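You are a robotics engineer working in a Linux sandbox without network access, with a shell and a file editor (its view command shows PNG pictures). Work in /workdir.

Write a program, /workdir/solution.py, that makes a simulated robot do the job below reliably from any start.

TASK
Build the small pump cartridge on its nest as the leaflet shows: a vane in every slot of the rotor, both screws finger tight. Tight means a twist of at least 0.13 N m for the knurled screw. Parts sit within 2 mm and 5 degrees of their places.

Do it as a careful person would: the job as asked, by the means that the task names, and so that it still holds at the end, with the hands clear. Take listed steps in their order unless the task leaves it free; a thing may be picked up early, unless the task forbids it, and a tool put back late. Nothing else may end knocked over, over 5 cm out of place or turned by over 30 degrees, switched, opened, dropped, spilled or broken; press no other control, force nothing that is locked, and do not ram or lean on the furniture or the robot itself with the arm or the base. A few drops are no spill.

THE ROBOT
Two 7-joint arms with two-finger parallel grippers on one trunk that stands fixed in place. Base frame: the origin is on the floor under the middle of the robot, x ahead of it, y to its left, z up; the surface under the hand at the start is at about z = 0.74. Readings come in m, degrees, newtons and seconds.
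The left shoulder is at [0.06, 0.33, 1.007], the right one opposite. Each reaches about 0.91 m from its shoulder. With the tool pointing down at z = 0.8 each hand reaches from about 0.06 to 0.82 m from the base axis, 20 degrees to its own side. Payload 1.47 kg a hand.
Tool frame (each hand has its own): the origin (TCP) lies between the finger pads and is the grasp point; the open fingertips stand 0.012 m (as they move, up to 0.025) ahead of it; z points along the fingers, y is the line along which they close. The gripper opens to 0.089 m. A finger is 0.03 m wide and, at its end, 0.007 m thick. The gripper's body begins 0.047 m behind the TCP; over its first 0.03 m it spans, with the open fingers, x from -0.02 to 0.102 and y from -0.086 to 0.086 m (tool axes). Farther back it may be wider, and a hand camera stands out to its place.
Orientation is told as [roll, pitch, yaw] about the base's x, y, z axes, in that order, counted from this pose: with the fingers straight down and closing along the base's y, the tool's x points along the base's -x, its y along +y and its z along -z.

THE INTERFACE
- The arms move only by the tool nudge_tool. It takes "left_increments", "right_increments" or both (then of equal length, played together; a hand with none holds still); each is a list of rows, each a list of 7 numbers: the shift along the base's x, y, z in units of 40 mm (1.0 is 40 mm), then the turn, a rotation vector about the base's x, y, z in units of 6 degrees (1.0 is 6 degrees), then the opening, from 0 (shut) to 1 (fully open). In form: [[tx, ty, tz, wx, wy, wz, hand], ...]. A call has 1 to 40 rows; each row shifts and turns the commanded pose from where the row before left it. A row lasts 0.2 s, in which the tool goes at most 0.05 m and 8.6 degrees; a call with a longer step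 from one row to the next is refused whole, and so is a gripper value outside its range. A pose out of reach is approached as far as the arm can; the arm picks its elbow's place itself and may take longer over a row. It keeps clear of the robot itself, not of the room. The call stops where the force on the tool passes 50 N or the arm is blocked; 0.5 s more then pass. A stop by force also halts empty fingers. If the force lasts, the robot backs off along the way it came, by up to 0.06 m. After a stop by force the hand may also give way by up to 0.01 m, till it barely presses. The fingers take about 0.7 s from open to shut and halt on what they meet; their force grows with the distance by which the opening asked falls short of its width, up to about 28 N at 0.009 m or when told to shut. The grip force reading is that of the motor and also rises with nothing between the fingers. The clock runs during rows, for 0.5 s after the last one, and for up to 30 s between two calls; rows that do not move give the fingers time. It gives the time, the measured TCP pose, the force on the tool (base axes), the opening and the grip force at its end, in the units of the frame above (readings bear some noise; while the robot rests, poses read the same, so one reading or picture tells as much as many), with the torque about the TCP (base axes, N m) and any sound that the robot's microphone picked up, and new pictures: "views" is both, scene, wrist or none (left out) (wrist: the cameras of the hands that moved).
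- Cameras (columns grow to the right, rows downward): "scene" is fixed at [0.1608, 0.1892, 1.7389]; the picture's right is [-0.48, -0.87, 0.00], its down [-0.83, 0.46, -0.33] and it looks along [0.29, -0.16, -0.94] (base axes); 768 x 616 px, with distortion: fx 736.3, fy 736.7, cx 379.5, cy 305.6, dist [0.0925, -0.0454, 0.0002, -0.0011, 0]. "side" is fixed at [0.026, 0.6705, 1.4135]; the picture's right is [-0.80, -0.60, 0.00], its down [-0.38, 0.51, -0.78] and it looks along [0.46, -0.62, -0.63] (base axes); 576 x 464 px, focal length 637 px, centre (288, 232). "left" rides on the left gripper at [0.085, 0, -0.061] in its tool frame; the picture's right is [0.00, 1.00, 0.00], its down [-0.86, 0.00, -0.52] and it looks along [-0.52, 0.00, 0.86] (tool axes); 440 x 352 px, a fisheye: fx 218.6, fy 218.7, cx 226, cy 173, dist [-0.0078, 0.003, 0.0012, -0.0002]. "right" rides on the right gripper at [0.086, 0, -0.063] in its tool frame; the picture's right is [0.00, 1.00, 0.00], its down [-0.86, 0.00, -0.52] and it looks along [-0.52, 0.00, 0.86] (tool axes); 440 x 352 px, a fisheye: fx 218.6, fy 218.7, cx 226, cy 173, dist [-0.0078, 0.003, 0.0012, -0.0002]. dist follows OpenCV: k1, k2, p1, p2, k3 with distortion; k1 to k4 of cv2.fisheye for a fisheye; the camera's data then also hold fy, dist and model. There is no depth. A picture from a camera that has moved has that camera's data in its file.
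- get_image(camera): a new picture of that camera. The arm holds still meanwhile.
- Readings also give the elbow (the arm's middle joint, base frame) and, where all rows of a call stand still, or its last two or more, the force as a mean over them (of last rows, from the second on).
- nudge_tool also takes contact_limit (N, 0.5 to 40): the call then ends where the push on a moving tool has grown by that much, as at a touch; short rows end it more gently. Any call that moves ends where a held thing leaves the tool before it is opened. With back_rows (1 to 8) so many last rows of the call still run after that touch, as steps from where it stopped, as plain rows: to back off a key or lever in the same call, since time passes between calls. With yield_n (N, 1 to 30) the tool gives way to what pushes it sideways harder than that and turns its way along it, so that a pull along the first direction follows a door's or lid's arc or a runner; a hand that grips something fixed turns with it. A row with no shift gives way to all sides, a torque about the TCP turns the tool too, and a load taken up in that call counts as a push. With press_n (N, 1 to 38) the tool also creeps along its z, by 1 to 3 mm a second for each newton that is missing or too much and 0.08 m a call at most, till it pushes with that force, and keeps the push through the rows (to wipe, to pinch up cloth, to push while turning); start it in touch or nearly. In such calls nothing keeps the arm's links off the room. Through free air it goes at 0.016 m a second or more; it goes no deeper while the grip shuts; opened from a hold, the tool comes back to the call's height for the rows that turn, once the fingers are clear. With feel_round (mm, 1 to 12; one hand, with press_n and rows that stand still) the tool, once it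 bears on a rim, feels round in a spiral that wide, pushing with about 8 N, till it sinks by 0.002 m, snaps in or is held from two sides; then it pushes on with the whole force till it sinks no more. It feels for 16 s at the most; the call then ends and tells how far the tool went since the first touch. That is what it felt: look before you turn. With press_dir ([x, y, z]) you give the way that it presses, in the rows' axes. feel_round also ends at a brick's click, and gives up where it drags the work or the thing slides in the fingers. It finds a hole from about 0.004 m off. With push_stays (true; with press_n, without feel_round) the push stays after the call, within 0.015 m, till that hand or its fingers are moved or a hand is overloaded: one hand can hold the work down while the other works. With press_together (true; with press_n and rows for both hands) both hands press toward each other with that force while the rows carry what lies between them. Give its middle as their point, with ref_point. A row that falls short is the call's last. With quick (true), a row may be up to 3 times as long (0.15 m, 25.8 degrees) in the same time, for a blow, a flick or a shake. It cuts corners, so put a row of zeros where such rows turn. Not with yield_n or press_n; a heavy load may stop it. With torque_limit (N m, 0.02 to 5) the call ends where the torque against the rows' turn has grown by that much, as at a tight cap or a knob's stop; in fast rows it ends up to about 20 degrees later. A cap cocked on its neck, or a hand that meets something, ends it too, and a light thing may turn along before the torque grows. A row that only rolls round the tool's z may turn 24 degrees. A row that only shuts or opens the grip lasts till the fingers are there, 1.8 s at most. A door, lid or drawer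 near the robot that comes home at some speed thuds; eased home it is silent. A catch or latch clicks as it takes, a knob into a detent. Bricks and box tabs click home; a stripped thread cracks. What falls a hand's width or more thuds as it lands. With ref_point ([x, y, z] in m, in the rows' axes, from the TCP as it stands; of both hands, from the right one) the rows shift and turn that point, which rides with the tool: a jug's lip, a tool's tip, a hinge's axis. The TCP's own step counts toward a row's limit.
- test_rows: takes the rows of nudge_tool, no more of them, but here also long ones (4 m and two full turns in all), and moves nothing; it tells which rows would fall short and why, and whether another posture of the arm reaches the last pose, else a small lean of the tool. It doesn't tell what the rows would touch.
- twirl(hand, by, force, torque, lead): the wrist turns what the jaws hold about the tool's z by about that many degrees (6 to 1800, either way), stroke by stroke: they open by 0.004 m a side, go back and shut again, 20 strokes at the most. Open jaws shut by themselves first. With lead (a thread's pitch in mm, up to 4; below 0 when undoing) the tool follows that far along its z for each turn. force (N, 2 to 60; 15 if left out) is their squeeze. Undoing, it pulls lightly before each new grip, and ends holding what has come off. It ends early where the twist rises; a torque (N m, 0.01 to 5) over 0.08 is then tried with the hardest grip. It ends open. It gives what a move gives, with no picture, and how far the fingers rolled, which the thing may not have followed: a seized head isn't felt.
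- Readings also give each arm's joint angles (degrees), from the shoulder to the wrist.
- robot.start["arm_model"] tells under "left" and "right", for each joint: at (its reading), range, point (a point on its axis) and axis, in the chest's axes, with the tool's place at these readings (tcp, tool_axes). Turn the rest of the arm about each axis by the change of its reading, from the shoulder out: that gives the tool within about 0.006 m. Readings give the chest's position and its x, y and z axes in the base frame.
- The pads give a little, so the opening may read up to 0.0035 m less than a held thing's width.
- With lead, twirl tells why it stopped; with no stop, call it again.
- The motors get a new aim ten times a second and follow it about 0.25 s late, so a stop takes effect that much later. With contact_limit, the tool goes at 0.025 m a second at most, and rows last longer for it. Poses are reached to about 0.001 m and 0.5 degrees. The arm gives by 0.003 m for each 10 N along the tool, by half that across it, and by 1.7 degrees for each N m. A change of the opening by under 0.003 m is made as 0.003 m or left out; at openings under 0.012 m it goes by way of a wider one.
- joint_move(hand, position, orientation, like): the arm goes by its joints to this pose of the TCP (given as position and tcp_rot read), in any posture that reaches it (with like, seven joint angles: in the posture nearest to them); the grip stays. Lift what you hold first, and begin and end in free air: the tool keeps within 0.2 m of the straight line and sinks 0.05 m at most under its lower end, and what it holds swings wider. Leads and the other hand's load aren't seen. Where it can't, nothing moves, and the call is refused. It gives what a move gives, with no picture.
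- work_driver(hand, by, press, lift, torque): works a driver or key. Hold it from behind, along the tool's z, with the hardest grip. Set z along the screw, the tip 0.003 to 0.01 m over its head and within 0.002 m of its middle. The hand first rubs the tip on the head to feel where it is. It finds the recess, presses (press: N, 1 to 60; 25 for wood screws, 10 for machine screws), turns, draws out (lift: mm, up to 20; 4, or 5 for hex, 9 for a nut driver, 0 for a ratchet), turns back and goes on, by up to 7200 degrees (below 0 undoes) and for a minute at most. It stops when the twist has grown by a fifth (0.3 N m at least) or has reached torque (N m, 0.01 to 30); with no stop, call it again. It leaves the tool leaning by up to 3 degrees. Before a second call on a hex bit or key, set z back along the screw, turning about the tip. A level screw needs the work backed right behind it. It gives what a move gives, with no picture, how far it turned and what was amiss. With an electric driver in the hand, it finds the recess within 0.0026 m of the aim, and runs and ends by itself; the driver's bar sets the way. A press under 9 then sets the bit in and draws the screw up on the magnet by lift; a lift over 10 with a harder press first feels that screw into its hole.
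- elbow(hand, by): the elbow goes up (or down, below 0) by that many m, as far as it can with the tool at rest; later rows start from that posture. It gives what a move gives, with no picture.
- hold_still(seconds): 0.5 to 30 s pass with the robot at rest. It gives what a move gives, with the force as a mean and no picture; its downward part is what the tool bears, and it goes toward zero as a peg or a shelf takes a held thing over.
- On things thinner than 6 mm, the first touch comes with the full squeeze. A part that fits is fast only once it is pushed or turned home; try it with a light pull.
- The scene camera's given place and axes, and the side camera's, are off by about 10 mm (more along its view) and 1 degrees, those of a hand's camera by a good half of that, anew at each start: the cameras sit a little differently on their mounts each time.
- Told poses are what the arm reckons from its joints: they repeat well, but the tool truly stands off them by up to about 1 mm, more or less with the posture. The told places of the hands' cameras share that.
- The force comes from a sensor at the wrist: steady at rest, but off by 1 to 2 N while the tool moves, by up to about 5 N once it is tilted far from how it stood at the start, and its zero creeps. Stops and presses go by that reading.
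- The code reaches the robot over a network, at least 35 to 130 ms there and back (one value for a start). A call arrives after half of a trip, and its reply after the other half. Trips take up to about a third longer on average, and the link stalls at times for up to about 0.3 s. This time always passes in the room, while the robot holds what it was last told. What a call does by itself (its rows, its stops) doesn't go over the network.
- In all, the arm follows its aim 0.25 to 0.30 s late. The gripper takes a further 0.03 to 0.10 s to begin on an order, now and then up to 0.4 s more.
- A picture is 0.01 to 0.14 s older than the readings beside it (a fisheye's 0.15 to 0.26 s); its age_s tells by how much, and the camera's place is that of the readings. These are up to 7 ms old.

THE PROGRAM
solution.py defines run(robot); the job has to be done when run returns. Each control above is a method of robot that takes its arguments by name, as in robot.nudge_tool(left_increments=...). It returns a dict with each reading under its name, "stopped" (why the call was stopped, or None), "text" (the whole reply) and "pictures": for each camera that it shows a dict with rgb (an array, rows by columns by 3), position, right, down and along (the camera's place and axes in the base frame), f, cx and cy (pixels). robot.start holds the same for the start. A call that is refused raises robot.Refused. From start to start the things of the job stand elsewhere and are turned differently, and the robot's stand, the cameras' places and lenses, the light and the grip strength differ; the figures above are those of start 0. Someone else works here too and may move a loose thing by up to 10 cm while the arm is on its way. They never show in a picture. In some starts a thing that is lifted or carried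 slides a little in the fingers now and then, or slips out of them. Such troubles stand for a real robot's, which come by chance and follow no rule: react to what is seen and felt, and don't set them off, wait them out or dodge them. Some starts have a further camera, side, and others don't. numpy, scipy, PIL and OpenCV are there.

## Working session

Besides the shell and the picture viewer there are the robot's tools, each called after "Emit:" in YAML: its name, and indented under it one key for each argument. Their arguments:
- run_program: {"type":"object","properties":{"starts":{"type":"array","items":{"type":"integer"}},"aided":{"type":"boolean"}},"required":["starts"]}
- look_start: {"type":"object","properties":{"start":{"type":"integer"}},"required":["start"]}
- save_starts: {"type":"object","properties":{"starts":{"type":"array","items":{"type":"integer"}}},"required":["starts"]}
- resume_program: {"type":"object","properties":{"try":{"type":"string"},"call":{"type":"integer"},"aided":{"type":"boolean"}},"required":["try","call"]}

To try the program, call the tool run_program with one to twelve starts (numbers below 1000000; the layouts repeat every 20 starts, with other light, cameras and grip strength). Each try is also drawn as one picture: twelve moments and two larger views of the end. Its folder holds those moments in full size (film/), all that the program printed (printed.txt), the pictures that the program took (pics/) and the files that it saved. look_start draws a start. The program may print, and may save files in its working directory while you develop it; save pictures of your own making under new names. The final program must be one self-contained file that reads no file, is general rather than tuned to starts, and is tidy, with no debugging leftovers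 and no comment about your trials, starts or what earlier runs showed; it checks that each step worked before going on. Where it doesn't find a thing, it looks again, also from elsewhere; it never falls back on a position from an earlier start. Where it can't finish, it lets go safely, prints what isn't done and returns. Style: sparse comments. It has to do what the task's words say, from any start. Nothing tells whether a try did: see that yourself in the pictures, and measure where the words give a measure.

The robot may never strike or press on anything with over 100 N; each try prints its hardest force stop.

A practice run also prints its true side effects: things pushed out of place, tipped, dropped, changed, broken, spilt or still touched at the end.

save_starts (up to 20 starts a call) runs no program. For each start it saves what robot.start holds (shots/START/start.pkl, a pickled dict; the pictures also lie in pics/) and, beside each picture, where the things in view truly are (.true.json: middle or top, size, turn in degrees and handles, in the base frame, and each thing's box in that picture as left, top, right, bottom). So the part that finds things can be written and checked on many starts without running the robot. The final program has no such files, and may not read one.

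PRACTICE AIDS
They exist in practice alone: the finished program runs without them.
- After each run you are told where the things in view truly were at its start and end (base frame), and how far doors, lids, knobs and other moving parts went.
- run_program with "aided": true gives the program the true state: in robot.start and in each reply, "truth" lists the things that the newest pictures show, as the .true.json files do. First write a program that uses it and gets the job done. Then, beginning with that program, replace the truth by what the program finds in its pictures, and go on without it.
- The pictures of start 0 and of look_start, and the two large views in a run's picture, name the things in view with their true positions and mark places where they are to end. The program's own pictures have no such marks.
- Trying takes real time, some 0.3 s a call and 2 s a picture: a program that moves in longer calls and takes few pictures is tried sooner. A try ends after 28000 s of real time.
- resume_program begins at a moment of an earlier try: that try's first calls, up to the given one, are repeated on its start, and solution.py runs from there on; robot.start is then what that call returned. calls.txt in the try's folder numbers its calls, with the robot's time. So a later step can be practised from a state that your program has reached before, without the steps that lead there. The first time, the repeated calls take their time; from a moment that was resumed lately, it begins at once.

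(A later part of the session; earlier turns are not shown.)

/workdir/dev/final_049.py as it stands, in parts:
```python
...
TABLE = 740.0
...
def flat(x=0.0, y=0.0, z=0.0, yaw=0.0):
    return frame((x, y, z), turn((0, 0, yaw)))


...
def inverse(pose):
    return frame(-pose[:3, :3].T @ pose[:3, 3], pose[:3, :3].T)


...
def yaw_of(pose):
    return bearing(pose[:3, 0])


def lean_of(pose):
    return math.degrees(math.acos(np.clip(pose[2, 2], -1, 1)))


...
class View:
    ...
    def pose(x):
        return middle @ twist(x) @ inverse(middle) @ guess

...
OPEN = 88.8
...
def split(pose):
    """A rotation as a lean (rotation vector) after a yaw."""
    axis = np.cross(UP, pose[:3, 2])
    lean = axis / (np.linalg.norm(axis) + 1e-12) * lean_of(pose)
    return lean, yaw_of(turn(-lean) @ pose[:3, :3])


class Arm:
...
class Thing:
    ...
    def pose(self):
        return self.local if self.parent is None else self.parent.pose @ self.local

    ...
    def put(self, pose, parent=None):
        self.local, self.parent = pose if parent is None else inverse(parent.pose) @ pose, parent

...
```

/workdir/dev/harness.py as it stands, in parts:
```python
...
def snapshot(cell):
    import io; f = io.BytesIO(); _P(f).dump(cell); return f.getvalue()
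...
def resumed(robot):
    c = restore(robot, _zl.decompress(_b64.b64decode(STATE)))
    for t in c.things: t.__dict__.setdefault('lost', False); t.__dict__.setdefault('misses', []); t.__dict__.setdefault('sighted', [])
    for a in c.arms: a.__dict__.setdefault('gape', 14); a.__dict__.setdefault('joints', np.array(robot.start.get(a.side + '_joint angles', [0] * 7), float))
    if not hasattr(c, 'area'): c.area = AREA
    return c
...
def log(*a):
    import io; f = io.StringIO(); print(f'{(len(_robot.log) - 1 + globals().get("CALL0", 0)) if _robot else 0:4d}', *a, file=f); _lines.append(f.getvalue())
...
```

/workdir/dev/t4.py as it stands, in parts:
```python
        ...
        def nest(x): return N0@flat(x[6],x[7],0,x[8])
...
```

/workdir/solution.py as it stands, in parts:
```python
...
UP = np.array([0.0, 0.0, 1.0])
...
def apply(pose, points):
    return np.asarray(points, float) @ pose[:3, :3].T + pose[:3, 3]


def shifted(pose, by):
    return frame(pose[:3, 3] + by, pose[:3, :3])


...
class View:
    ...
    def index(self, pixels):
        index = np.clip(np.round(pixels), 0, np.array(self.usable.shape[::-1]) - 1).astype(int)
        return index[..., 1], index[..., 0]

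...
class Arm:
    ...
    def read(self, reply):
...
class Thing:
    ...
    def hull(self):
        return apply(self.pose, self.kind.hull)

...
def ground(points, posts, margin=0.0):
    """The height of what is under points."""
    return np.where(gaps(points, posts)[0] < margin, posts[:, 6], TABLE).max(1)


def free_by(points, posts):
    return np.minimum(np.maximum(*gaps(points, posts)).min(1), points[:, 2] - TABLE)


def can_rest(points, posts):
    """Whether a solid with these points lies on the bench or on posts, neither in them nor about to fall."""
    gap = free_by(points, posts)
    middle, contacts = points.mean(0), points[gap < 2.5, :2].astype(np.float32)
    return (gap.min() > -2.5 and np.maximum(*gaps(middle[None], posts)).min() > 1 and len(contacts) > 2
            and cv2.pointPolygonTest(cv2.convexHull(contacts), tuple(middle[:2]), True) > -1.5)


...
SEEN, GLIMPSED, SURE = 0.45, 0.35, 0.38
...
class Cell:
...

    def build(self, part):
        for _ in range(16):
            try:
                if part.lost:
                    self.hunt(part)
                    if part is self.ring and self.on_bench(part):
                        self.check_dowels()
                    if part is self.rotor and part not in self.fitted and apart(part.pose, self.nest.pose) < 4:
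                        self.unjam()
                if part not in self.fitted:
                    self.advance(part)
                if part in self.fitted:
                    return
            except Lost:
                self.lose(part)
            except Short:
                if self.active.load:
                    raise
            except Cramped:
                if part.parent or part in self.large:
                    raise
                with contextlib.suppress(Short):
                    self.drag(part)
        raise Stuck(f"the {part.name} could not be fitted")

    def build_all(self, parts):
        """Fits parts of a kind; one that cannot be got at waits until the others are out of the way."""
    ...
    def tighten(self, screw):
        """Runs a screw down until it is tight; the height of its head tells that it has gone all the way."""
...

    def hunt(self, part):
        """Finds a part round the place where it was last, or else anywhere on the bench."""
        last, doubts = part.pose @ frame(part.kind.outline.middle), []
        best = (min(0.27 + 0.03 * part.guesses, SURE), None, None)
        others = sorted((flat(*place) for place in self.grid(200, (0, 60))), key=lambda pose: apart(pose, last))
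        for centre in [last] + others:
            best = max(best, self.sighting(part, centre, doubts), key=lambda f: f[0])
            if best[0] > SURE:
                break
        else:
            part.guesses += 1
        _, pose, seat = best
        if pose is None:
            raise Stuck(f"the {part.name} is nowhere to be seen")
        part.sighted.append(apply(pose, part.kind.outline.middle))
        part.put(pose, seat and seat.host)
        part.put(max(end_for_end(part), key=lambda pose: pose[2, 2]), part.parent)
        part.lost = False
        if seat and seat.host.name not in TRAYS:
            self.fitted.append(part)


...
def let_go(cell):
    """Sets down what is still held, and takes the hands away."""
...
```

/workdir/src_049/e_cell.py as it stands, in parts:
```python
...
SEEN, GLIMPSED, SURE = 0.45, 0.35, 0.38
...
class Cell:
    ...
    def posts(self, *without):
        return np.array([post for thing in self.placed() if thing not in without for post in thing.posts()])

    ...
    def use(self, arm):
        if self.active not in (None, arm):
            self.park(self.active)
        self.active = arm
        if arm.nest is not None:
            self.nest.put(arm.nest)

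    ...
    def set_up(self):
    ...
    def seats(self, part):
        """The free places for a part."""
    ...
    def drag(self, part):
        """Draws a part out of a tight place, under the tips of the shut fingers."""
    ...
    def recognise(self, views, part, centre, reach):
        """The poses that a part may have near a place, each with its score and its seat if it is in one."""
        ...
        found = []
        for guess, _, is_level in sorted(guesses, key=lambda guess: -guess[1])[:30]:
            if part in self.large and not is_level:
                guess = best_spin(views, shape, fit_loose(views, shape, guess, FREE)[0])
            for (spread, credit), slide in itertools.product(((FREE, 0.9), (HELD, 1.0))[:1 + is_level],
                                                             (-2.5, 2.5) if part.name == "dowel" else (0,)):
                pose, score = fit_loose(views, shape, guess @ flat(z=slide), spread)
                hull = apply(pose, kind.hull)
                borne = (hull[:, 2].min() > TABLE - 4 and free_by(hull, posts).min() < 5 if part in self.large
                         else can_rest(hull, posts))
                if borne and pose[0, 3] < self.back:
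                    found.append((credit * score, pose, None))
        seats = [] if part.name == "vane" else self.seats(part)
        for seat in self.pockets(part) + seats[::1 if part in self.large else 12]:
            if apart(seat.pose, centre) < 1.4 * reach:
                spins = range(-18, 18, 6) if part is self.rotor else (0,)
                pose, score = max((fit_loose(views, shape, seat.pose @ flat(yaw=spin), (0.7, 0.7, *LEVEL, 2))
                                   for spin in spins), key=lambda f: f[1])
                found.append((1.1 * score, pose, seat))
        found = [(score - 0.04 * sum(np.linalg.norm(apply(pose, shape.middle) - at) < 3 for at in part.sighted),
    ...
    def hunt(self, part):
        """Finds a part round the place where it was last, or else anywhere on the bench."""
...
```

```bash
cd /workdir; nproc; grep -n "^SURE\|^SEEN\|SURE," solution.py | head; cat dev/t_tilt.py | head -60; cat dev/harness.py | head -70; sed -n 569,732p solution.py; sed -n 778,805p solution.py; sed -n 948,1000p solution.py; ls runs/049_start94/pics | head -70 | tr '\n' ' '; cat runs/049_start94/pics/495_right.json
```

```text
2
932:SEEN, GLIMPSED, SURE = 0.45, 0.35, 0.38
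import numpy as np
def show(tag, r, side, c):
    vs=[(round(float(np.hypot(1000*t['centre'][0]-c[0],1000*t['centre'][1]-c[1])),1),t['centre'],t['yaw'],t['tilt']) for t in r.get('truth',[]) if 'vane' in t['name'] and 0.52<t['centre'][0]<0.545 and t['centre'][1]<-0.012]
    print(tag, r[side+'_position'], r[side+'_tcp_rot'], 'F', r[side+'_wrist_force'], 'w', r[side+'_gripper_width'], vs, r.get('stopped'))
def run(robot):
    side='right'; c=(550,0); a=np.array([0.809,-0.588,0])*TILT/6/2
    show('tilt', robot.nudge_tool(right_increments=[[0,0,0.25/40,*a,0]]*2+[[0]*7], ref_point=[0,0,PIVOT]), side, c)
    show('open', robot.nudge_tool(right_increments=[[0,0,0,0,0,0,14/88.8]]*3), side, c)


# ==== dev harness
import pickle as _pk, traceback as _tb, time as _tm, base64 as _b64, zlib as _zl
class _Log:
    def __init__(s, r):
        s._r = r; s.start = r.start; s.Refused = r.Refused; s.log = [('start', {}, s._pack(r.start))]; s.last = r.start; s.states = {}
    def _pack(s, rep):
        out = dict(rep)
        out['pictures'] = {c: {**p, 'rgb': cv2.imencode('.png', np.asarray(p['rgb']))[1].tobytes()} for c, p in (rep.get('pictures') or {}).items()}
        return out
    def __getattr__(s, name):
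        f = getattr(s._r, name)
        def call(**kw):
            if len(s.log) > globals().get('MAXCALLS', 1500): raise RuntimeError('dev cap on calls')
            rep = f(**kw)
            s.last = rep
            s.log.append((name, kw, s._pack(rep)))
            if rep.get('stopped') and 'as was asked' not in rep['stopped'] and 'sank' not in rep['stopped']: log('   STOP', rep['stopped'])
            return rep
        return call
def told_truth(r, pose):
    ts = [t for t in (r.last.get('truth') or []) if np.hypot(*(1000 * np.array(t['centre'][:2]) - pose[:2, 3])) < 8]
    return [(t['name'].split()[-1], t['centre'], t['yaw'], t['tilt']) for t in ts]
class _P(_pk.Pickler):
    def persistent_id(s, o):
        if isinstance(o, _Log): return 'robot'
        if isinstance(o, Kind): return 'kind:' + o.name
        if isinstance(o, type) and o.__name__ in ('Cell', 'Arm', 'Thing', 'Seat'): return 'class:' + o.__name__
        if isinstance(o, dict) and 'text' in o: return 'reply'
    def reducer_override(s, o):
        if type(o).__name__ in ('Cell', 'Arm', 'Thing', 'Seat'): return object.__new__, (type(o),), o.__dict__
        return NotImplemented
def snapshot(cell):
    import io; f = io.BytesIO(); _P(f).dump(cell); return f.getvalue()
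def restore(robot, blob):
    import io
    class U(_pk.Unpickler):
        def persistent_load(s, i):
            return robot if i == 'robot' else robot.start if i == 'reply' else KINDS[i[5:]] if i.startswith('kind:') else globals()[i[6:]]
    return U(io.BytesIO(blob)).load()
def resumed(robot):
    c = restore(robot, _zl.decompress(_b64.b64decode(STATE)))
    for t in c.things: t.__dict__.setdefault('lost', False); t.__dict__.setdefault('misses', []); t.__dict__.setdefault('sighted', [])
    for a in c.arms: a.__dict__.setdefault('gape', 14); a.__dict__.setdefault('joints', np.array(robot.start.get(a.side + '_joint angles', [0] * 7), float))
    if not hasattr(c, 'area'): c.area = AREA
    return c
_lines = []; _robot = None
def log(*a):
    import io; f = io.StringIO(); print(f'{(len(_robot.log) - 1 + globals().get("CALL0", 0)) if _robot else 0:4d}', *a, file=f); _lines.append(f.getvalue())
def _checkpoint(name):
    f = getattr(Cell, name)
    def g(self, *a, **k):
        _robot.states[len(_robot.log) - 1 + globals().get("CALL0", 0)] = snapshot(self); log('#', name, *[getattr(x, 'name', '') for x in a], 't', _robot.last.get('time'))
        return f(self, *a, **k)
    setattr(Cell, name, g)
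for _n in ('advance', 'hunt', 'tighten'):
    if hasattr(Cell, _n): _checkpoint(_n)
_run = run
def run(robot):
    global _robot
    r = _robot = _Log(robot); t0 = _tm.time(); np.set_printoptions(suppress=True, linewidth=200, precision=2)
    try: _run(r)
    except Exception: log(_tb.format_exc()); print(_tb.format_exc()[-600:])
    finally:
        _pk.dump(r.log, open('log.pkl', 'wb')); _pk.dump(r.states, open('states.pkl', 'wb')); open('log.txt', 'w').write(''.join(_lines))
        print(''.join(l[:110].rstrip() + '\n' for l in _lines if 'TROUBLE' in l or 'STOP' in l and 'twist' not in l)[-700:], 'real', round(_tm.time() - t0), 'cpu', round(_tm.process_time()))
class Arm:
    def __init__(self, robot, side):
        self.robot, self.side = robot, side
        self.sign = 1 if side == "left" else -1
        chest = 1000 * np.array(robot.start["chest position"])
        self.shoulder = chest + 1000 * np.array(robot.start["arm_model"][side]["point"][0])
        self.read(robot.start)
        self.mount = inverse(self.pose) @ View(robot.start["pictures"][side]).told
        self.opening = min(self.width, OPEN)
        self.aim, self.readings, self.barred = self.pose, 1, []
        self.load, self.grasped, self.gape, self.nest = None, 0.0, OPEN, None

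    def read(self, reply):
        def value(name):
            return np.array(reply[f"{self.side}_{name}"], float)
        rotation = Rotation.from_euler("xyz", value("tcp_rot"), degrees=True)
        self.pose = frame(1000 * value("position"), rotation.as_matrix())
        self.force, self.torque = value("wrist_force"), value("wrist_torque")
        self.width, self.joints = 1000 * float(value("gripper_width")), value("joint angles")
        self.reply = reply
        return reply

    def heading(self, pose):
        return bearing(pose[:3, 3] - self.shoulder)

    def winding(self, pose):
        """The turn of the last joint from its stop, 0 to 360."""
        return (self.sign * (split(pose)[1] - self.heading(pose))) % 360

    def slack(self, pose):
        """How much farther the arm could stretch at this pose."""
        offset = apply(pose, UP * WRIST) - self.shoulder
        along = offset @ pose[:3, 2]
        return REACH - math.hypot(along, np.linalg.norm(offset - along * pose[:3, 2]) - 76)

    def reaches(self, pose, slack=12):
        outward = pose[:3, 2] @ polar(1, self.heading(pose))
        from_other_arm = np.hypot(*(apply(pose, UP * WRIST) - self.shoulder * (1, -1, 1))[:2])
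        return (self.slack(pose) > slack and 20 < self.winding(pose) < 335 and abs(outward) < 0.5
                and from_other_arm > 250 and not any(alike(pose, barred, 70, 20) for barred in self.barred))

    def rows_to(self, goals, speed, spin=8.2):
        rows, pose = [], self.aim
        wound = self.joints[6] + 180 + wrap(self.winding(pose) - self.joints[6] - 180)
        for goal in goals:
            (lean, yaw), (goal_lean, goal_yaw) = split(pose), split(goal)
            swing = self.sign * (self.winding(goal) - wound) + self.heading(goal) - self.heading(pose)
            if abs(wrap(goal_yaw - yaw)) < 10 and abs(swing) > 180 and abs(wrap(wound)) < 15:
                swing = wrap(goal_yaw - yaw)
            wound += self.sign * (swing - self.heading(goal) + self.heading(pose))
            shift = goal[:3, 3] - pose[:3, 3]
            length = max(np.linalg.norm(shift) / speed, math.hypot(swing, np.linalg.norm(goal_lean - lean)) / spin)
            sizes = np.ones(max(1, math.ceil(length)))
            if length > 1:
                sizes = np.r_[0.5, np.ones(math.ceil(length) - 1), 0.5]
            start, previous = pose[:3, 3], pose
            for part in np.cumsum(sizes) / sizes.sum():
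                rotation = turn(lean + part * (goal_lean - lean)) @ turn((0, 0, yaw + part * swing))
                pose = frame(start + part * shift, rotation)
                spun = Rotation.from_matrix(pose[:3, :3] @ previous[:3, :3].T).as_rotvec(degrees=True)
                rows.append([*(pose[:3, 3] - previous[:3, 3]) / 40, *spun / 6, self.opening / OPEN])
                previous = pose
        return rows

    def still(self, count):
        return [[0, 0, 0, 0, 0, 0, self.opening / OPEN]] * count

    def send(self, rows, **options):
        """Plays rows and keeps track of the commanded pose, round which the joints' steps scatter the true one."""
        for first in range(0, len(rows), 40):
            part = np.array(rows[first:first + 40], float)
            self.read(self.robot.nudge_tool(**{f"{self.side}_increments": part.tolist()}, **options))
            stopped, path = self.reply["stopped"], [self.aim]
            for row in np.repeat(part / 10, 10, axis=0):
                path.append(frame(path[-1][:3, 3] + 40 * row[:3], turn(6 * row[3:6]) @ path[-1][:3, :3]))
            self.aim = min(path, key=lambda pose: sum(self.miss(pose))) if stopped else path[-1]
            distance, angle = self.miss(self.aim)
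            if distance > 2.5 and "contact_limit" not in options or angle > 1.5 or "press_n" in options \
                    or "measured" in (stopped or ""):
                self.aim, self.readings = self.pose, 1
            elif np.abs(part[:, :6]).sum() > 0.05 and not options:
                self.readings = min(self.readings + 1, 5)
                self.aim = self.aim @ twist(untwist(inverse(self.aim) @ self.pose) / self.readings)
            if self.load and ("left the tool" in (stopped or "") or self.width < 0.6 * self.grasped):
                raise Lost(f"the {self.load.name} slipped out of the fingers")
            if stopped:
                return stopped

    def go(self, *goals, speed=40, rest=0, **options):
        return self.send(self.rows_to(goals, speed) + self.still(rest), **options)

    def twisted(self):
        return abs(self.joints[0] + self.sign * self.heading(self.pose)) > 50

    def swing(self, goal):
        """Goes high over a goal by the joints, and arrives with the elbow up."""
        if self.aim[2, 3] < HIGH - 5:
            self.rise(HIGH - self.aim[2, 3], 25 if self.load else 40)
        goal = shifted(goal, UP * max(0, HIGH - goal[2, 3]))
        while self.slack(goal) < 10:
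            goal = shifted(goal, -polar(5, self.heading(goal)))
        like = [-self.sign * self.heading(goal), 0, 0, 100, 0, 20, self.winding(goal) - 180]
        angles = Rotation.from_matrix(goal[:3, :3]).as_euler("xyz", degrees=True)
        try:
            self.read(self.robot.joint_move(hand=self.side, position=(goal[:3, 3] / 1000).tolist(),
                                            orientation=angles.tolist(), like=like))
            self.aim, self.readings = self.pose, 1
        except self.robot.Refused:
            self.go(goal)

    def miss(self, goal):
        return difference(self.pose, goal)

    def settle(self, goal, tolerance=0.35):
        """Tries aims close to the goal until the hand stands over it."""
        nudge = np.zeros(3)
        for attempt in range(6):
            error = (goal[:3, 3] - self.pose[:3, 3]) * (1, 1, 0)
            if np.linalg.norm(error) < tolerance + 0.04 * attempt:
                break
            nudge = 0.6 * (nudge + error)
            self.go(shifted(goal, nudge + UP * 0.4 * (attempt % 3)), speed=10, rest=1)

    def rise(self, by, speed=8, rest=1):
        self.go(shifted(self.aim, UP * by), speed=speed, rest=rest)

    def push(self, goal, speed=2, limit=6):
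        """Goes down to a goal, giving way sideways, until it is there or gets no farther."""
        rest, stalls = self.force, 0
        while stalls < 2:
            height = self.pose[2, 3]
            touched = self.go(goal, speed=speed, contact_limit=limit)
            if self.pose[2, 3] - goal[2, 3] < 2.5:
                return not touched
            goal = shifted(goal, 0.12 * (self.force - rest) * (1, 1, 0))
            stalls = stalls + 1 if height - self.pose[2, 3] < 0.6 else 0
        return False

    def lower(self, height, speed=2, limit=6):
        return self.push(shifted(self.aim, UP * (height - self.aim[2, 3])), speed, limit)

    def feel(self, width):
        self.send(self.still(3), press_n=8, feel_round=width, press_dir=[0, 0, -1])

    def grip(self, opening, rest=1):
        self.opening = float(np.clip(opening, 0, OPEN))
        self.send(self.still(1 + rest))

    def twirl(self, by, torque):
        self.read(self.robot.twirl(hand=self.side, by=by, force=15, torque=torque, lead=math.copysign(1.0, by)))
        self.aim, self.readings, self.opening = self.pose, 1, self.width
        return self.reply["stopped"]

    def look(self):
        view = View(self.robot.get_image(camera=self.side)["pictures"][self.side], self.pose @ self.mount)
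        view.arm, view.hand = self, self.pose
        for box in hand_boxes(self.width):
            view.mask(apply(self.pose, block(*box)), 1)
        view.mask(apply(self.pose, block((-40, 40), (-50, 50), (46, 55), (2, 5, 2))))
        return view


# ---------------------------------------------------------------- the things on the bench



class Thing:
    def __init__(self, name, local=np.eye(4), parent=None):
        self.kind, self.name, self.local, self.parent = KINDS[name], name, local, parent
        self.lost, self.misses, self.sighted, self.guesses = False, [], [], 0

    @property
    def pose(self):
        return self.local if self.parent is None else self.parent.pose @ self.local

    @property
    def hull(self):
        return apply(self.pose, self.kind.hull)

    def put(self, pose, parent=None):
        self.local, self.parent = pose if parent is None else inverse(parent.pose) @ pose, parent

    def posts(self):
        pose = self.pose
        if lean_of(pose) > 8:
            hull = self.hull
            centre, sides, yaw = cv2.minAreaRect(hull[:, :2].astype(np.float32))
            return [(*centre, math.radians(yaw), sides[0] / 2, sides[1] / 2, 0, hull[:, 2].max())]
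        return [(*apply(pose, (x, y, 0))[:2], math.radians(yaw_of(pose)), *sizes, pose[2, 3] + top)
                for x, y, *sizes, top in self.kind.bodies]


class Cell:
    def __init__(self, robot):
        self.robot = robot
        self.arms = [Arm(robot, "left"), Arm(robot, "right")]
        self.large = [Thing(name) for name in ("nest", "plate", "ring", "rotor", "cover", "vane tray", "pin tray")]
        self.nest, self.plate, self.ring, self.rotor, self.cover, self.vane_tray, self.pin_tray = self.large
        self.vanes = [Thing("vane", pocket, self.vane_tray) for pocket in VANE_POCKETS]
        self.dowels = [Thing("dowel", pocket, self.pin_tray) for pocket in DOWEL_POCKETS]
        self.screws = [Thing("screw", pocket, self.pin_tray) for pocket in SCREW_POCKETS]
        self.things = self.large + self.vanes + self.dowels + self.screws
        self.inspected, self.fitted = [], []
        self.active = self.origin = self.area = self.back = None

    # ------------------------------------------------------------ getting about

    def placed(self):
        return [thing for thing in self.things if not thing.lost and thing.parent not in self.arms]

    def posts(self, *without):
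        return np.array([post for thing in self.placed() if thing not in without for post in thing.posts()])

    def park(self, arm):
        arm.swing(flat(arm.shoulder[0] + 190, arm.shoulder[1] + arm.sign * 290, 1000, 180))
        if arm is self.active:
            self.active = None

    def use(self, arm):
        if self.active not in (None, arm):
            self.park(self.active)
        self.active = arm
        if arm.nest is not None:
            self.nest.put(arm.nest)

    def nearest(self, pose, enough=40):
        """Takes the arm that reaches a pose the better; if both do it well enough, the one at work."""
        self.use(max(self.arms, key=lambda arm: min(arm.slack(pose), enough) + (arm is self.active)))
        return self.active

    def travel(self, arm, goal, opening=None):
        if not arm.load and (arm.twisted() or arm.aim[2, 3] > HIGH + 50):
            arm.swing(goal)
        for _ in range(2):
            if self.cross(arm, goal, opening):
                return
            arm.swing(goal)
        arm.barred.append(goal)
        raise Short(f"the {arm.side} hand did not get where it was sent")

    def cross(self, arm, goal, opening):
        """Up, across clear of everything, and down. A load is carried low, since what falls far bounces far."""
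        points = hand_points(*sorted((arm.width, opening or arm.width)))[::3]
        if arm.load:
            points = np.vstack([points, apply(arm.load.local, arm.load.kind.hull[::3])])
000_left.json 000_left.png 000_right.json 000_right.png 000_scene.json 000_scene.png 000_side.json 000_side.png 006_left.json 006_left.png 009_left.json 009_left.png 011_left.json 011_left.png 014_left.json 014_left.png 019_right.json 019_right.png 022_right.json 022_right.png 024_right.json 024_right.png 027_right.json 027_right.png 031_right.json 031_right.png 034_right.json 034_right.png 036_right.json 036_right.png 039_right.json 039_right.png 042_right.json 042_right.png 044_right.json 044_right.png 047_right.json 047_right.png 053_left.json 053_left.png 056_left.json 056_left.png 058_left.json 058_left.png 061_left.json 061_left.png 063_left.json 063_left.png 066_left.json 066_left.png 068_left.json 068_left.png 071_left.json 071_left.png 079_left.json 079_left.png 082_left.json 082_left.png 101_left.json 101_left.png 107_right.json 107_right.png 110_right.json 110_right.png 117_right.json 117_right.png 133_right.json 133_right.png 136_right.json 136_right.png {"position": [0.5884, -0.1362, 0.9279], "right": [-0.9453, 0.3262, 0.0042], "down": [0.2818, 0.8099, 0.5145], "along": [0.1643, 0.4875, -0.8575], "f": 218.6, "cx": 226.0, "cy": 173.0, "fy": 218.7, "dist": [-0.0078, 0.003, 0.0012, -0.0002], "model": "fisheye", "age_s": 0.201}
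```

```bash
cd /workdir; ls shots | tr '\n' ' '; python3 - <<'E'
import re,glob
for f in glob.glob('src/*.py'):
    s=open(f).read()
    if 'def hunt' in s: print('hunt in',f); print(s[s.index('    def hunt'):][:1500])
    if 'def build(' in s: print('build in',f); print(s[s.index('    def build('):][:1400])
    if 'SEEN, GLIMPSED' in s: print('const in',f)
E
cat dev/final.py; cat dev/build.sh; cat dev/mc.sh; sed -n 1027,1042p solution.py
```

```text
0 1 10 1000 1001 1002 1003 1004 1005 1006 1007 1008 1009 1010 1011 1012 1013 1014 1015 1016 1017 1018 1019 11 12 13 14 15 16 17 18 19 2 3 4 5 6 7 8 9 hunt in src/e_cell.py
    def hunt(self, part):
        """Finds a part round the place where it was last, or else anywhere on the bench."""
        last, doubts = part.pose @ frame(part.kind.outline.middle), []
        best = (min(0.27 + 0.03 * part.guesses, SURE), None, None)
        others = sorted((flat(*place) for place in self.grid(200, (0, 60))), key=lambda pose: apart(pose, last))
        for centre in [last] + others:
            best = max(best, self.sighting(part, centre, doubts), key=lambda f: f[0])
            if best[0] > SURE:
                break
        else:
            part.guesses += 1
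        _, pose, seat = best
        if pose is None:
            raise Stuck(f"the {part.name} is nowhere to be seen")
        part.sighted.append(apply(pose, part.kind.outline.middle))
        part.put(pose, seat and seat.host)
        part.put(max(end_for_end(part), key=lambda pose: pose[2, 2]), part.parent)
        part.lost = False
        if seat and seat.host.name not in TRAYS:
            self.fitted.append(part)
        log("found", [(t["centre"], t["yaw"], t["tilt"]) for t in self.robot.last.get("truth", []) if part.name in t["name"] and np.hypot(*(1000 * np.array(t["centre"][:2]) - apply(part.pose, part.kind.outline.middle)[:2])) < 12])

build in src/e_cell.py
    def build(self, part):
        for _ in range(16):
            try:
                if part.lost:
                    self.hunt(part)
                    if part is self.ring and self.on_bench(part):
                        self.check_dowels()
                    if part is self.rotor and part not in self.fitted and apart(part.pose, self.nest.pose) < 4:
                        self.unjam()
                if part not in self.fitted:
                    self.advance(part)
                if part in self.fitted:
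                    return
            except Lost as trouble:
                log("TROUBLE", trouble)
                self.lose(part)
            except Short as trouble:
                log("TROUBLE", trouble)
                if self.active.load:
                    raise
            except Cramped:
                if part.parent or part in self.large:
                    raise
                with contextlib.suppress(Short):
                    self.drag(part)
        raise Stuck(f"the {part.name} could not be fitted")

    def build_all(self, parts):
        """Fits parts of a kind; one that cannot be got at waits until the others are out of the way."""
        waiting, failures = [part for part in parts if part not in self.fitted], 0
        while waiting:
            part = waiting.pop(0)
            try:
                self.build(part)
                failures
const in src/e_cell.py
"""Makes the final solution.py from src/: no logging."""
import ast, glob, re, sys, collections
text = "".join(open(f).read() for f in sorted(glob.glob("/workdir/src/[a-y]_*.py")))
lines = [l for l in text.split("\n") if not re.match(r"\s*(log\(|log_note\b)", l)]
text = "\n".join(lines)
tree = ast.parse(text)
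for node in ast.walk(tree):
    if isinstance(node, ast.ExceptHandler) and node.name:
        if not any(isinstance(n, ast.Name) and n.id == node.name for b in node.body for n in ast.walk(b)):
            lines[node.lineno - 1] = lines[node.lineno - 1].replace(f" as {node.name}:", ":")
text = "\n".join(lines).rstrip("\n") + "\n"
tree = ast.parse(text)
out = sys.argv[1] if len(sys.argv) > 1 else "/workdir/solution.py"
open(out, "w").write(text)
# checks
loads = collections.Counter()
for n in ast.walk(tree):
    if isinstance(n, ast.Name) and isinstance(n.ctx, ast.Load): loads[n.id] += 1
    if isinstance(n, ast.Attribute) and isinstance(n.ctx, ast.Load): loads[n.attr] += 1
for n in ast.walk(tree):
    if isinstance(n, (ast.FunctionDef, ast.ClassDef)) and not loads[n.name] and not n.name.startswith("__") and n.name != "run":
        print("unused def", n.name)
    if isinstance(n, ast.Attribute) and isinstance(n.ctx, ast.Store) and not loads[n.attr]:
        print("unused attr", n.attr, n.lineno)
    if isinstance(n, ast.FunctionDef):
        st = {m.id for m in ast.walk(n) if isinstance(m, ast.Name) and isinstance(m.ctx, ast.Store)} | {a.arg for a in n.args.args}
        ld = {m.id for m in ast.walk(n) if isinstance(m, ast.Name) and isinstance(m.ctx, ast.Load)}
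        for v in st - ld - {"_", "self"}:
            print("unused local", n.name, v)
for n in tree.body:
    if isinstance(n, ast.Assign):
        for m in ast.walk(n):
            if isinstance(m, ast.Name) and isinstance(m.ctx, ast.Store) and not loads[m.id]:
                print("unused global", m.id)
    if isinstance(n, (ast.Import, ast.ImportFrom)):
        for a in n.names:
            if not loads[a.asname or a.name]: print("unused import", a.name)
import builtins
defined = {m.id for m in ast.walk(tree) if isinstance(m, ast.Name) and isinstance(m.ctx, ast.Store)} | {m.arg for m in ast.walk(tree) if isinstance(m, ast.arg)} \
    | {m.name for m in ast.walk(tree) if isinstance(m, (ast.FunctionDef, ast.ClassDef, ast.ExceptHandler))} \
    | {a.asname or a.name for m in ast.walk(tree) if isinstance(m, (ast.Import, ast.ImportFrom)) for a in m.names} | set(dir(builtins))
for m in ast.walk(tree):
    if isinstance(m, ast.Name) and m.id not in defined: print("undefined", m.id, m.lineno)
for k, l in enumerate(text.split("\n"), 1):
    if len(l) > 125: print("long", k, len(l))
print(len(text.split("\n")), "lines")
#!/bin/bash
# usage: build.sh testfile [run call]   (dev build with logging; with run and call, embeds that state for resume_program)
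cd /workdir; cat src/[a-y]_*.py $1 dev/harness.py > solution.py
if [ -n "$2" ]; then python3 - "$2" "$3" >> solution.py <<'P'
import sys,pickle,zlib,base64
s=pickle.load(open(f'/workdir/runs/{sys.argv[1]}/states.pkl','rb')); c=int(sys.argv[2])
import re,numpy as np
l=next(l for l in open(f'/workdir/runs/{sys.argv[1]}/log.txt') if "('nest'," in l or '# AREA' in l)
a=np.sort(np.array([[float(u),float(v)] for u,v in re.findall(r'\[(-?[\d.]+), (-?[\d.]+)\]',l)]),0)[[0,-1]]; print('AREA = np.array(',a.tolist(),'); log("# AREA", AREA.tolist())')
print('CALL0 =',c); print('STATE =',base64.b64encode(zlib.compress(s[c])))
P
fi
python3 -c "import ast;ast.parse(open('/workdir/solution.py').read())"
export OMP_NUM_THREADS=1 OPENBLAS_NUM_THREADS=1
n=$1; N=$2; shift 2; python3 mc.py $n 0 $N $@ > /tmp/mc0 & python3 mc.py $n 1 $N $@ > /tmp/mc1; wait; sort -n /tmp/mc0 /tmp/mc1
    def sweep(self, x):
        """Looks over the whole bench with the hands' cameras, which no arm can hide it from."""
        looks = zip(np.repeat(STATIONS, 2), itertools.cycle((90, 270, 270, 90)))
        return [self.overlook(flat(x, y), winding, 200, 0) for y, winding in looks]

    def find_nest(self, views):
        def sighting(view):
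            _, guess = max((search(view, NEST, stretch(view), STRETCH, 2.2, TABLE + dz)[0] for dz in (-16, 0, 16)),
                           key=lambda f: f[0])
            return fit([view], NEST, guess, (5, 5, 8, 1, 1, 2))

        pose, share = max(map(sighting, views), key=lambda f: f[1])
        if share < 0.55:
            raise Lost("the nest is not to be seen")
        self.nest.put(flat(*pose[:2, 3], TABLE, yaw_of(pose)))
```

Emit:
save_starts:
  starts: [94]

```text
shots/94: start.pkl, pics/000_scene.true.json, pics/000_right.true.json, pics/000_left.true.json, pics/000_side.true.json
```

```bash
cd /workdir; python3 - <<'E'
p='src/e_cell.py'; s=open(p).read()
s=s.replace("SEEN, GLIMPSED, SURE = 0.45, 0.35, 0.38","SEEN, GLIMPSED, SURE, CERTAIN = 0.45, 0.35, 0.38, 0.6")
s=s.replace('''    def build(self, part):
        for _ in range(16):
            try:
                if part.lost:
                    self.hunt(part)
''','''    def build(self, part):
        """Fits a part. A large one that seems out of reach may have been mistaken, so it is searched for again."""
        enough = SURE
        for _ in range(16):
            try:
                if part.lost:
                    self.hunt(part, enough)
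''')
s=s.replace('''                if part.parent or part in self.large:
                    raise
                with contextlib.suppress(Short):
                    self.drag(part)
''','''                if part.parent or enough == CERTAIN:
                    raise
                if part in self.large:
                    part.lost, enough = True, CERTAIN
                else:
                    with contextlib.suppress(Short):
                        self.drag(part)
''')
s=s.replace("    def hunt(self, part):","    def hunt(self, part, enough):").replace("            if best[0] > SURE:\n","            if best[0] > enough:\n")
open(p,'w').write(s)
E
python3 dev/final.py /tmp/new.py; diff /tmp/new.py dev/final_049.py
cat > dev/s94.py <<'E'
import sys,glob,json,pickle,numpy as np,cv2
from PIL import Image
src="".join(open(f).read() for f in sorted(glob.glob('/workdir/src/[a-y]_*.py')))+open('/workdir/dev/harness.py').read()
exec(src)
class R: pass
r=R(); r.start=pickle.load(open('/workdir/shots/94/start.pkl','rb')); r.Refused=Exception
D='/workdir/runs/049_start94/pics/'
files=[f for f in sorted(glob.glob(D+'*.png')) if not f.split('/')[-1].startswith('000')]
queue=list(files)
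cell=Cell(r); nominal={a.side:a.mount.copy() for a in cell.arms}
def load(f):
    p=json.load(open(f[:-4]+'.json')); p['rgb']=np.array(Image.open(f).convert('RGB')); return p
def getimg(camera): return {'pictures':{camera:cur[0]}}
cur=[None]; r.get_image=getimg
look0=Arm.look
def look(self):
    f=queue.pop(0); assert self.side in f,(f,self.side); cur[0]=load(f)
    self.pose=self.aim=View(cur[0]).told@inverse(nominal[self.side]); self.width=OPEN
    return look0(self)
def go(self,*goals,**k): self.pose=self.aim=goals[-1]
def travel(self,arm,goal,opening=None): arm.pose=arm.aim=goal
keep=(Arm.look,Arm.go,Arm.swing,Cell.travel)
Arm.look,Arm.go,Arm.swing,Cell.travel=look,go,go,travel
cell.set_up(); print('setup done', queue[0], [(t.name,t.pose[:2,3].round(1),round(yaw_of(t.pose))) for t in cell.large], cell.area, flush=True)
cell.use(cell.arms[1])
def fit_in(part,k=0):
    s=cell.seats(part)[k]; part.put(s.pose,s.host); cell.fitted.append(part)
fit_in(cell.plate)
for d in cell.dowels: fit_in(d)
fit_in(cell.ring); fit_in(cell.rotor)
for v in cell.vanes: fit_in(v)
cell.inspected+= [cell.pin_tray,cell.vane_tray]
cell.cover.put(cell.nest.pose@flat(-40,40,50)); cell.cover.lost=True
for a in cell.arms: a.robot=None
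cell.robot=None
open('/tmp/state94.bin','wb').write(snapshot(cell))
print([d.pose[:3,3].round(1) for d in cell.dowels], flush=True)
for a in cell.arms: a.robot=r
cell.robot=r
queue[:]=[f for f in files if int(f.split('/')[-1][:3])>=495]
vs=[cell.arms[1].look() for _ in range(9)]
for centre,views,reach in ((cell.nest.pose@flat(-40,0,50),vs[:4],125),(cell.nest.pose@flat(0,0,50),vs[4:],30),(flat(520,-30,TABLE),vs[:4],125)):
    f=cell.recognise(views,cell.cover,centre,reach)
    print([(round(s,2),p[:3,3].round(0).tolist(),round(lean_of(p)),bool(q)) for s,p,q in f[:4]],flush=True)
E
cd dev; (OMP_NUM_THREADS=1 timeout 200 python3 s94.py > /tmp/s94.txt 2>&1 &) ; for i in $(seq 100); do sleep 1; [ -f /tmp/state94.bin ] && break; grep -q Traceback /tmp/s94.txt && break; done; cat /tmp/s94.txt
```

```text
1831 lines
932c932
< SEEN, GLIMPSED, SURE, CERTAIN = 0.45, 0.35, 0.38, 0.6
---
> SEEN, GLIMPSED, SURE = 0.45, 0.35, 0.38
1567,1568d1566
<         """Fits a part. A large one that seems out of reach may have been mistaken, so it is searched for again."""
<         enough = SURE
1572c1570
<                     self.hunt(part, enough)
---
>                     self.hunt(part)
1587c1585
<                 if part.parent or enough == CERTAIN:
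---
>                 if part.parent or part in self.large:
1589,1593c1587,1588
<                 if part in self.large:
<                     part.lost, enough = True, CERTAIN
<                 else:
<                     with contextlib.suppress(Short):
<                         self.drag(part)
---
>                 with contextlib.suppress(Short):
>                     self.drag(part)
1770c1765
<     def hunt(self, part, enough):
---
>     def hunt(self, part):
1777c1772
<             if best[0] > enough:
---
>             if best[0] > SURE:
setup done /workdir/runs/049_start94/pics/071_left.png [('nest', array([649.7, -49.3]), 90), ('plate', array([727.4,  -8.3]), 166), ('ring', array([652.9, 215.6]), 105), ('rotor', array([536.5, -64. ]), 9), ('cover', array([607.7,  91.7]), 125), ('vane tray', array([ 545.4, -295.8]), 12), ('pin tray', array([ 703.9, -235.5]), -120)] [[ 536.46204331 -295.78991437]
 [ 727.37839054  215.56653585]]
[array([614.4, -49.8, 771. ]), array([685. , -49.8, 771. ])]
```

```bash
cd /workdir; cat > /tmp/mk.py <<'E'
import json,numpy as np,zlib,base64,glob,pickle
c=np.mean([json.load(open(f'/workdir/runs/049_start94/pics/{n}_right.json'))['position'] for n in (495,497,499,501)],0)*1000
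print(c)
src="".join(open(f).read() for f in sorted(glob.glob('/workdir/src/[a-y]_*.py')))
test=f'''
def run(robot):
    cell = resumed(robot); cell.robot = robot
    for a in cell.arms:
        a.robot = robot; a.read(robot.start); a.aim, a.readings, a.opening = a.pose, 1, min(a.width, OPEN)
    cell.cover.put(flat({c[0]}, {c[1]}, TABLE + 45)); cell.cover.lost = True
    try:
        cell.build(cell.cover); cell.build_all(cell.screws)
        [cell.tighten(s) for s in cell.screws + cell.screws[:1]]
        print("built")
    except Exception as trouble:
        print("Stopped", trouble); log(_tb.format_exc())
    let_go(cell)
'''
h=open('/workdir/dev/harness.py').read()
extra='''
_sig = Cell.sighting
def _s(self, part, centre, doubts):
    f = _sig(self, part, centre, doubts); print("sighting", centre[:2, 3].round(0), round(f[0], 2), None if f[1] is None else (f[1][:3, 3].round(0), round(lean_of(f[1]))), flush=True); return f
Cell.sighting = _s
'''
open('/workdir/solution.py','w').write(src+test+h+extra+"CALL0 = 445\nSTATE = %r\n"%base64.b64encode(zlib.compress(open('/tmp/state94.bin','rb').read())))
E
python3 /tmp/mk.py; python3 - <<'E'
import pickle
ns={}; exec(open('/workdir/solution.py').read(),ns)
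class R: start=pickle.load(open('/workdir/shots/94/start.pkl','rb'))
c=ns['resumed'](R); print(c.active.side,len(c.fitted),c.back)
E
sleep 20; cat /tmp/s94.txt | tail -4
```

```text
[612.925 -64.15  927.325]
right 15 817.3783905427994
setup done /workdir/runs/049_start94/pics/071_left.png [('nest', array([649.7, -49.3]), 90), ('plate', array([727.4,  -8.3]), 166), ('ring', array([652.9, 215.6]), 105), ('rotor', array([536.5, -64. ]), 9), ('cover', array([607.7,  91.7]), 125), ('vane tray', array([ 545.4, -295.8]), 12), ('pin tray', array([ 703.9, -235.5]), -120)] [[ 536.46204331 -295.78991437]
 [ 727.37839054  215.56653585]]
[array([614.4, -49.8, 771. ]), array([685. , -49.8, 771. ])]
[(0.53, [649.0, -52.0, 755.0], 3, False), (0.52, [649.0, -51.0, 755.0], 3, False), (0.35, [643.0, -58.0, 755.0], 22, False), (0.32, [645.0, -50.0, 755.0], 11, False)]
```

```bash
cd /workdir; sleep 5; tail -3 /tmp/s94.txt; sed -n 818,850p dev/final_049.py; grep -n '"cover"' dev/final_049.py | head -3
```

```text
 [ 727.37839054  215.56653585]]
[array([614.4, -49.8, 771. ]), array([685. , -49.8, 771. ])]
[(0.53, [649.0, -52.0, 755.0], 3, False), (0.52, [649.0, -51.0, 755.0], 3, False), (0.35, [643.0, -58.0, 755.0], 22, False), (0.32, [645.0, -50.0, 755.0], 11, False)]
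def gaps(points, posts):
    """For every point and post: how far the point is beside the post, and how far above it."""
    dx, dy = (points[:, None, i] - posts[:, i] for i in (0, 1))
    c, s = np.cos(posts[:, 2]), np.sin(posts[:, 2])
    u, v = np.abs(c * dx + s * dy) - posts[:, 3], np.abs(c * dy - s * dx) - posts[:, 4]
    inside = np.minimum(np.maximum(u, v), 0)
    return np.hypot(np.maximum(u, 0), np.maximum(v, 0)) + inside - posts[:, 5], points[:, None, 2] - posts[:, 6]


def ground(points, posts, margin=0.0):
    """The height of what is under points."""
    return np.where(gaps(points, posts)[0] < margin, posts[:, 6], TABLE).max(1)


def free_by(points, posts):
    return np.minimum(np.maximum(*gaps(points, posts)).min(1), points[:, 2] - TABLE)


def can_rest(points, posts):
    """Whether a solid with these points lies on the bench or on posts, neither in them nor about to fall."""
    gap = free_by(points, posts)
    middle, contacts = points.mean(0), points[gap < 2.5, :2].astype(np.float32)
    return (gap.min() > -2.5 and np.maximum(*gaps(middle[None], posts)).min() > 1 and len(contacts) > 2
            and cv2.pointPolygonTest(cv2.convexHull(contacts), tuple(middle[:2]), True) > -1.5)


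def clearance(points, posts):
    """The least gap; heights count threefold, since they are better known."""
    low = points[points[:, 2] < posts[:, 6].max() + 7]
    beside, above = gaps(low, posts[posts[:, 6] > points[:, 2].min() - 5])
    return min(np.maximum(beside, 3 * above).min(initial=20), 3 * (points[:, 2].min() - TABLE))


766:    Kind("cover", COVER, [disc(RIM, 12.1), disc(18.9, 26.1)], 37.8, 50, 14.1, ANY),
952:        self.large = [Thing(name) for name in ("nest", "plate", "ring", "rotor", "cover", "vane tray", "pin tray")]
```

```bash
cd /workdir; pkill -f s94.py; python3 - <<'E'
p='src/e_cell.py'; s=open(p).read()
old='''                borne = (hull[:, 2].min() > TABLE - 4 and free_by(hull, posts).min() < 5 if part in self.large
                         else can_rest(hull, posts))
                if borne and pose[0, 3] < self.back:
'''
new='''                if (can_lean if part in self.large else can_rest)(hull, posts) and pose[0, 3] < self.back:
'''
assert old in s
open(p,'w').write(s.replace(old,new))
import glob
for p in glob.glob('src/*.py'):
    s=open(p).read()
    if 'def clearance(' in s:
        open(p,'w').write(s.replace('def clearance(','''def can_lean(points, posts):
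    """Whether a large part, which may reach over pins and into bores, touches something and is not buried."""
    return (points[:, 2].min() > TABLE - 4 and free_by(points, posts).min() < 5
            and points[:, 2].max() > np.median(ground(points, posts, 3)) - 3)


def clearance('''))
E
python3 dev/final.py /tmp/new.py; python3 /tmp/mk.py; python3 - <<'E'
import pickle,numpy as np
ns={}; exec(open('/workdir/solution.py').read(),ns); globals().update({k:v for k,v in ns.items() if not k.startswith('__')})
class R: start=pickle.load(open('/workdir/shots/94/start.pkl','rb'))
c=resumed(R); posts=c.posts(); H=c.cover.kind.hull
for name,p in (('buried',flat(649,-52,755)),('seat',c.seats(c.cover)[0].pose),('bench',flat(478,-29,TABLE)),('beside',flat(560,-50,TABLE)),('on dowels',shifted(c.seats(c.cover)[0].pose,UP*13))):
    print(name,can_lean(apply(p,H),posts))
for t in (c.plate,c.ring,c.rotor):
    later={c.plate:[c.plate,c.ring,c.rotor,*c.dowels,*c.vanes],c.ring:[c.ring,c.rotor,*c.vanes],c.rotor:[c.rotor,*c.vanes]}[t]
    print(t.name,[bool(can_lean(apply(shifted(t.pose,UP*dz),t.kind.hull),c.posts(*later))) for dz in (-1,0,3)])
E
```

```text
1835 lines
[612.925 -64.15  927.325]
buried False
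seat True
bench True
beside True
on dowels True
plate [True, True, True]
ring [True, True, True]
rotor [True, True, True]
```

Emit:
resume_program:
  try: "049_start94"
  call: 445

```text
start 94: the program ran to its end; ended at 1435 s after 113 calls; force stops 0; side effects: none; picture: runs/051_start94/film.png
truly, at the start (base frame, m): outlet plate middle [0.729, -0.009, 0.75], turned -14.0 degrees; small cam ring middle [0.653, 0.215, 0.752], turned -75.0 degrees; slotted rotor middle [0.537, -0.064, 0.752], turned 9.0 degrees; small vane middle [0.511, -0.234, 0.757], turned 12.0 degrees; small vane middle [0.519, -0.267, 0.757], turned 12.0 degrees; small vane middle [0.526, -0.3, 0.757], turned 12.0 degrees; small vane middle [0.533, -0.333, 0.757], turned 12.0 degrees; small vane middle [0.541, -0.367, 0.757], turned 12.0 degrees; small vane middle [0.55, -0.225, 0.757], turned 12.0 degrees; small vane middle [0.558, -0.258, 0.757], turned 12.0 degrees; small vane middle [0.565, -0.291, 0.757], turned 12.0 degrees; small vane middle [0.572, -0.325, 0.757], turned 12.0 degrees; small vane middle [0.58, -0.358, 0.757], turned 12.0 degrees; inlet cover middle [0.608, 0.091, 0.753], turned -55.0 degrees; short dowel middle [0.734, -0.183, 0.771], turned -120.0 degrees; short dowel middle [0.714, -0.218, 0.771], turned -120.0 degrees
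truly, at the end (base frame, m): outlet plate middle [0.65, -0.051, 0.77], turned -90.0 degrees; small cam ring middle [0.65, -0.051, 0.792], turned -91.0 degrees; slotted rotor middle [0.65, -0.05, 0.792], turned 17.0 degrees; small vane middle [0.637, -0.068, 0.792], turned 53.0 degrees; small vane middle [0.65, -0.072, 0.792], turned 89.0 degrees; small vane middle [0.663, -0.068, 0.792], turned -54.0 degrees; small vane middle [0.65, -0.029, 0.792], turned 91.0 degrees; small vane middle [0.638, -0.033, 0.792], turned 126.0 degrees; small vane middle [0.629, -0.057, 0.792], turned 17.0 degrees; small vane middle [0.671, -0.044, 0.792], turned 17.0 degrees; small vane middle [0.671, -0.058, 0.792], turned -18.0 degrees; small vane middle [0.63, -0.044, 0.792], turned -19.0 degrees; small vane middle [0.663, -0.034, 0.792], turned 53.0 degrees; inlet cover middle [0.65, -0.051, 0.817], turned 89.0 degrees; short dowel middle [0.686, -0.051, 0.797], turned 179.0 degrees; short dowel middle [0.615, -0.05, 0.797], turned -2.0 degrees
sighting [613. -64.] 0.22 (array([667., -40., 767.]), 46)
sighting [536. -40.] 0.68 (array([478., -29., 740.]), 0)
built
 real 851 cpu 51
```

```bash
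cd /workdir; cp solution.py /tmp/test_resume.py; cp dev/final_049.py solution.py
```

```text
(no output)
```

```bash
cd /workdir; python3 dev/final.py && cp solution.py dev/final_051.py; diff solution.py dev/final_049.py; grep -c "log(\|open(\|truth\|pickle" solution.py; timeout 30 python3 - <<'E'
import pickle
ns={}; exec(open('/workdir/solution.py').read(),ns)
class R: start=pickle.load(open('/workdir/shots/94/start.pkl','rb'))
for fails in (0,1,9):
    c=ns['Cell'](R); seen=[]; n=[0]
    def hunt(p,e): seen.append(e); p.lost=False
    def adv(p):
        n[0]+=1
        if n[0]<=fails: raise ns['Cramped']('x')
        c.fitted.append(p)
    c.hunt,c.advance=hunt,adv
    try: c.build(c.cover); print(fails,'fitted',seen)
    except ns['Cramped']: print(fails,'stopped',seen)
E
```

```text
1835 lines
844,849d843
< def can_lean(points, posts):
<     """Whether a large part, which may reach over pins and into bores, touches something and is not buried."""
<     return (points[:, 2].min() > TABLE - 4 and free_by(points, posts).min() < 5
<             and points[:, 2].max() > np.median(ground(points, posts, 3)) - 3)
< 
< 
938c932
< SEEN, GLIMPSED, SURE, CERTAIN = 0.45, 0.35, 0.38, 0.6
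---
> SEEN, GLIMPSED, SURE = 0.45, 0.35, 0.38
1573,1574d1566
<         """Fits a part. A large one that seems out of reach may have been mistaken, so it is searched for again."""
<         enough = SURE
1578c1570
<                     self.hunt(part, enough)
---
>                     self.hunt(part)
1593c1585
<                 if part.parent or enough == CERTAIN:
---
>                 if part.parent or part in self.large:
1595,1599c1587,1588
<                 if part in self.large:
<                     part.lost, enough = True, CERTAIN
<                 else:
<                     with contextlib.suppress(Short):
<                         self.drag(part)
---
>                 with contextlib.suppress(Short):
>                     self.drag(part)
1723c1712,1714
<                 if (can_lean if part in self.large else can_rest)(hull, posts) and pose[0, 3] < self.back:
---
>                 borne = (hull[:, 2].min() > TABLE - 4 and free_by(hull, posts).min() < 5 if part in self.large
>                          else can_rest(hull, posts))
>                 if borne and pose[0, 3] < self.back:
1774c1765
<     def hunt(self, part, enough):
---
>     def hunt(self, part):
1781c1772
<             if best[0] > enough:
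---
>             if best[0] > SURE:
0
0 fitted []
1 fitted [0.6]
9 stopped [0.6]
```

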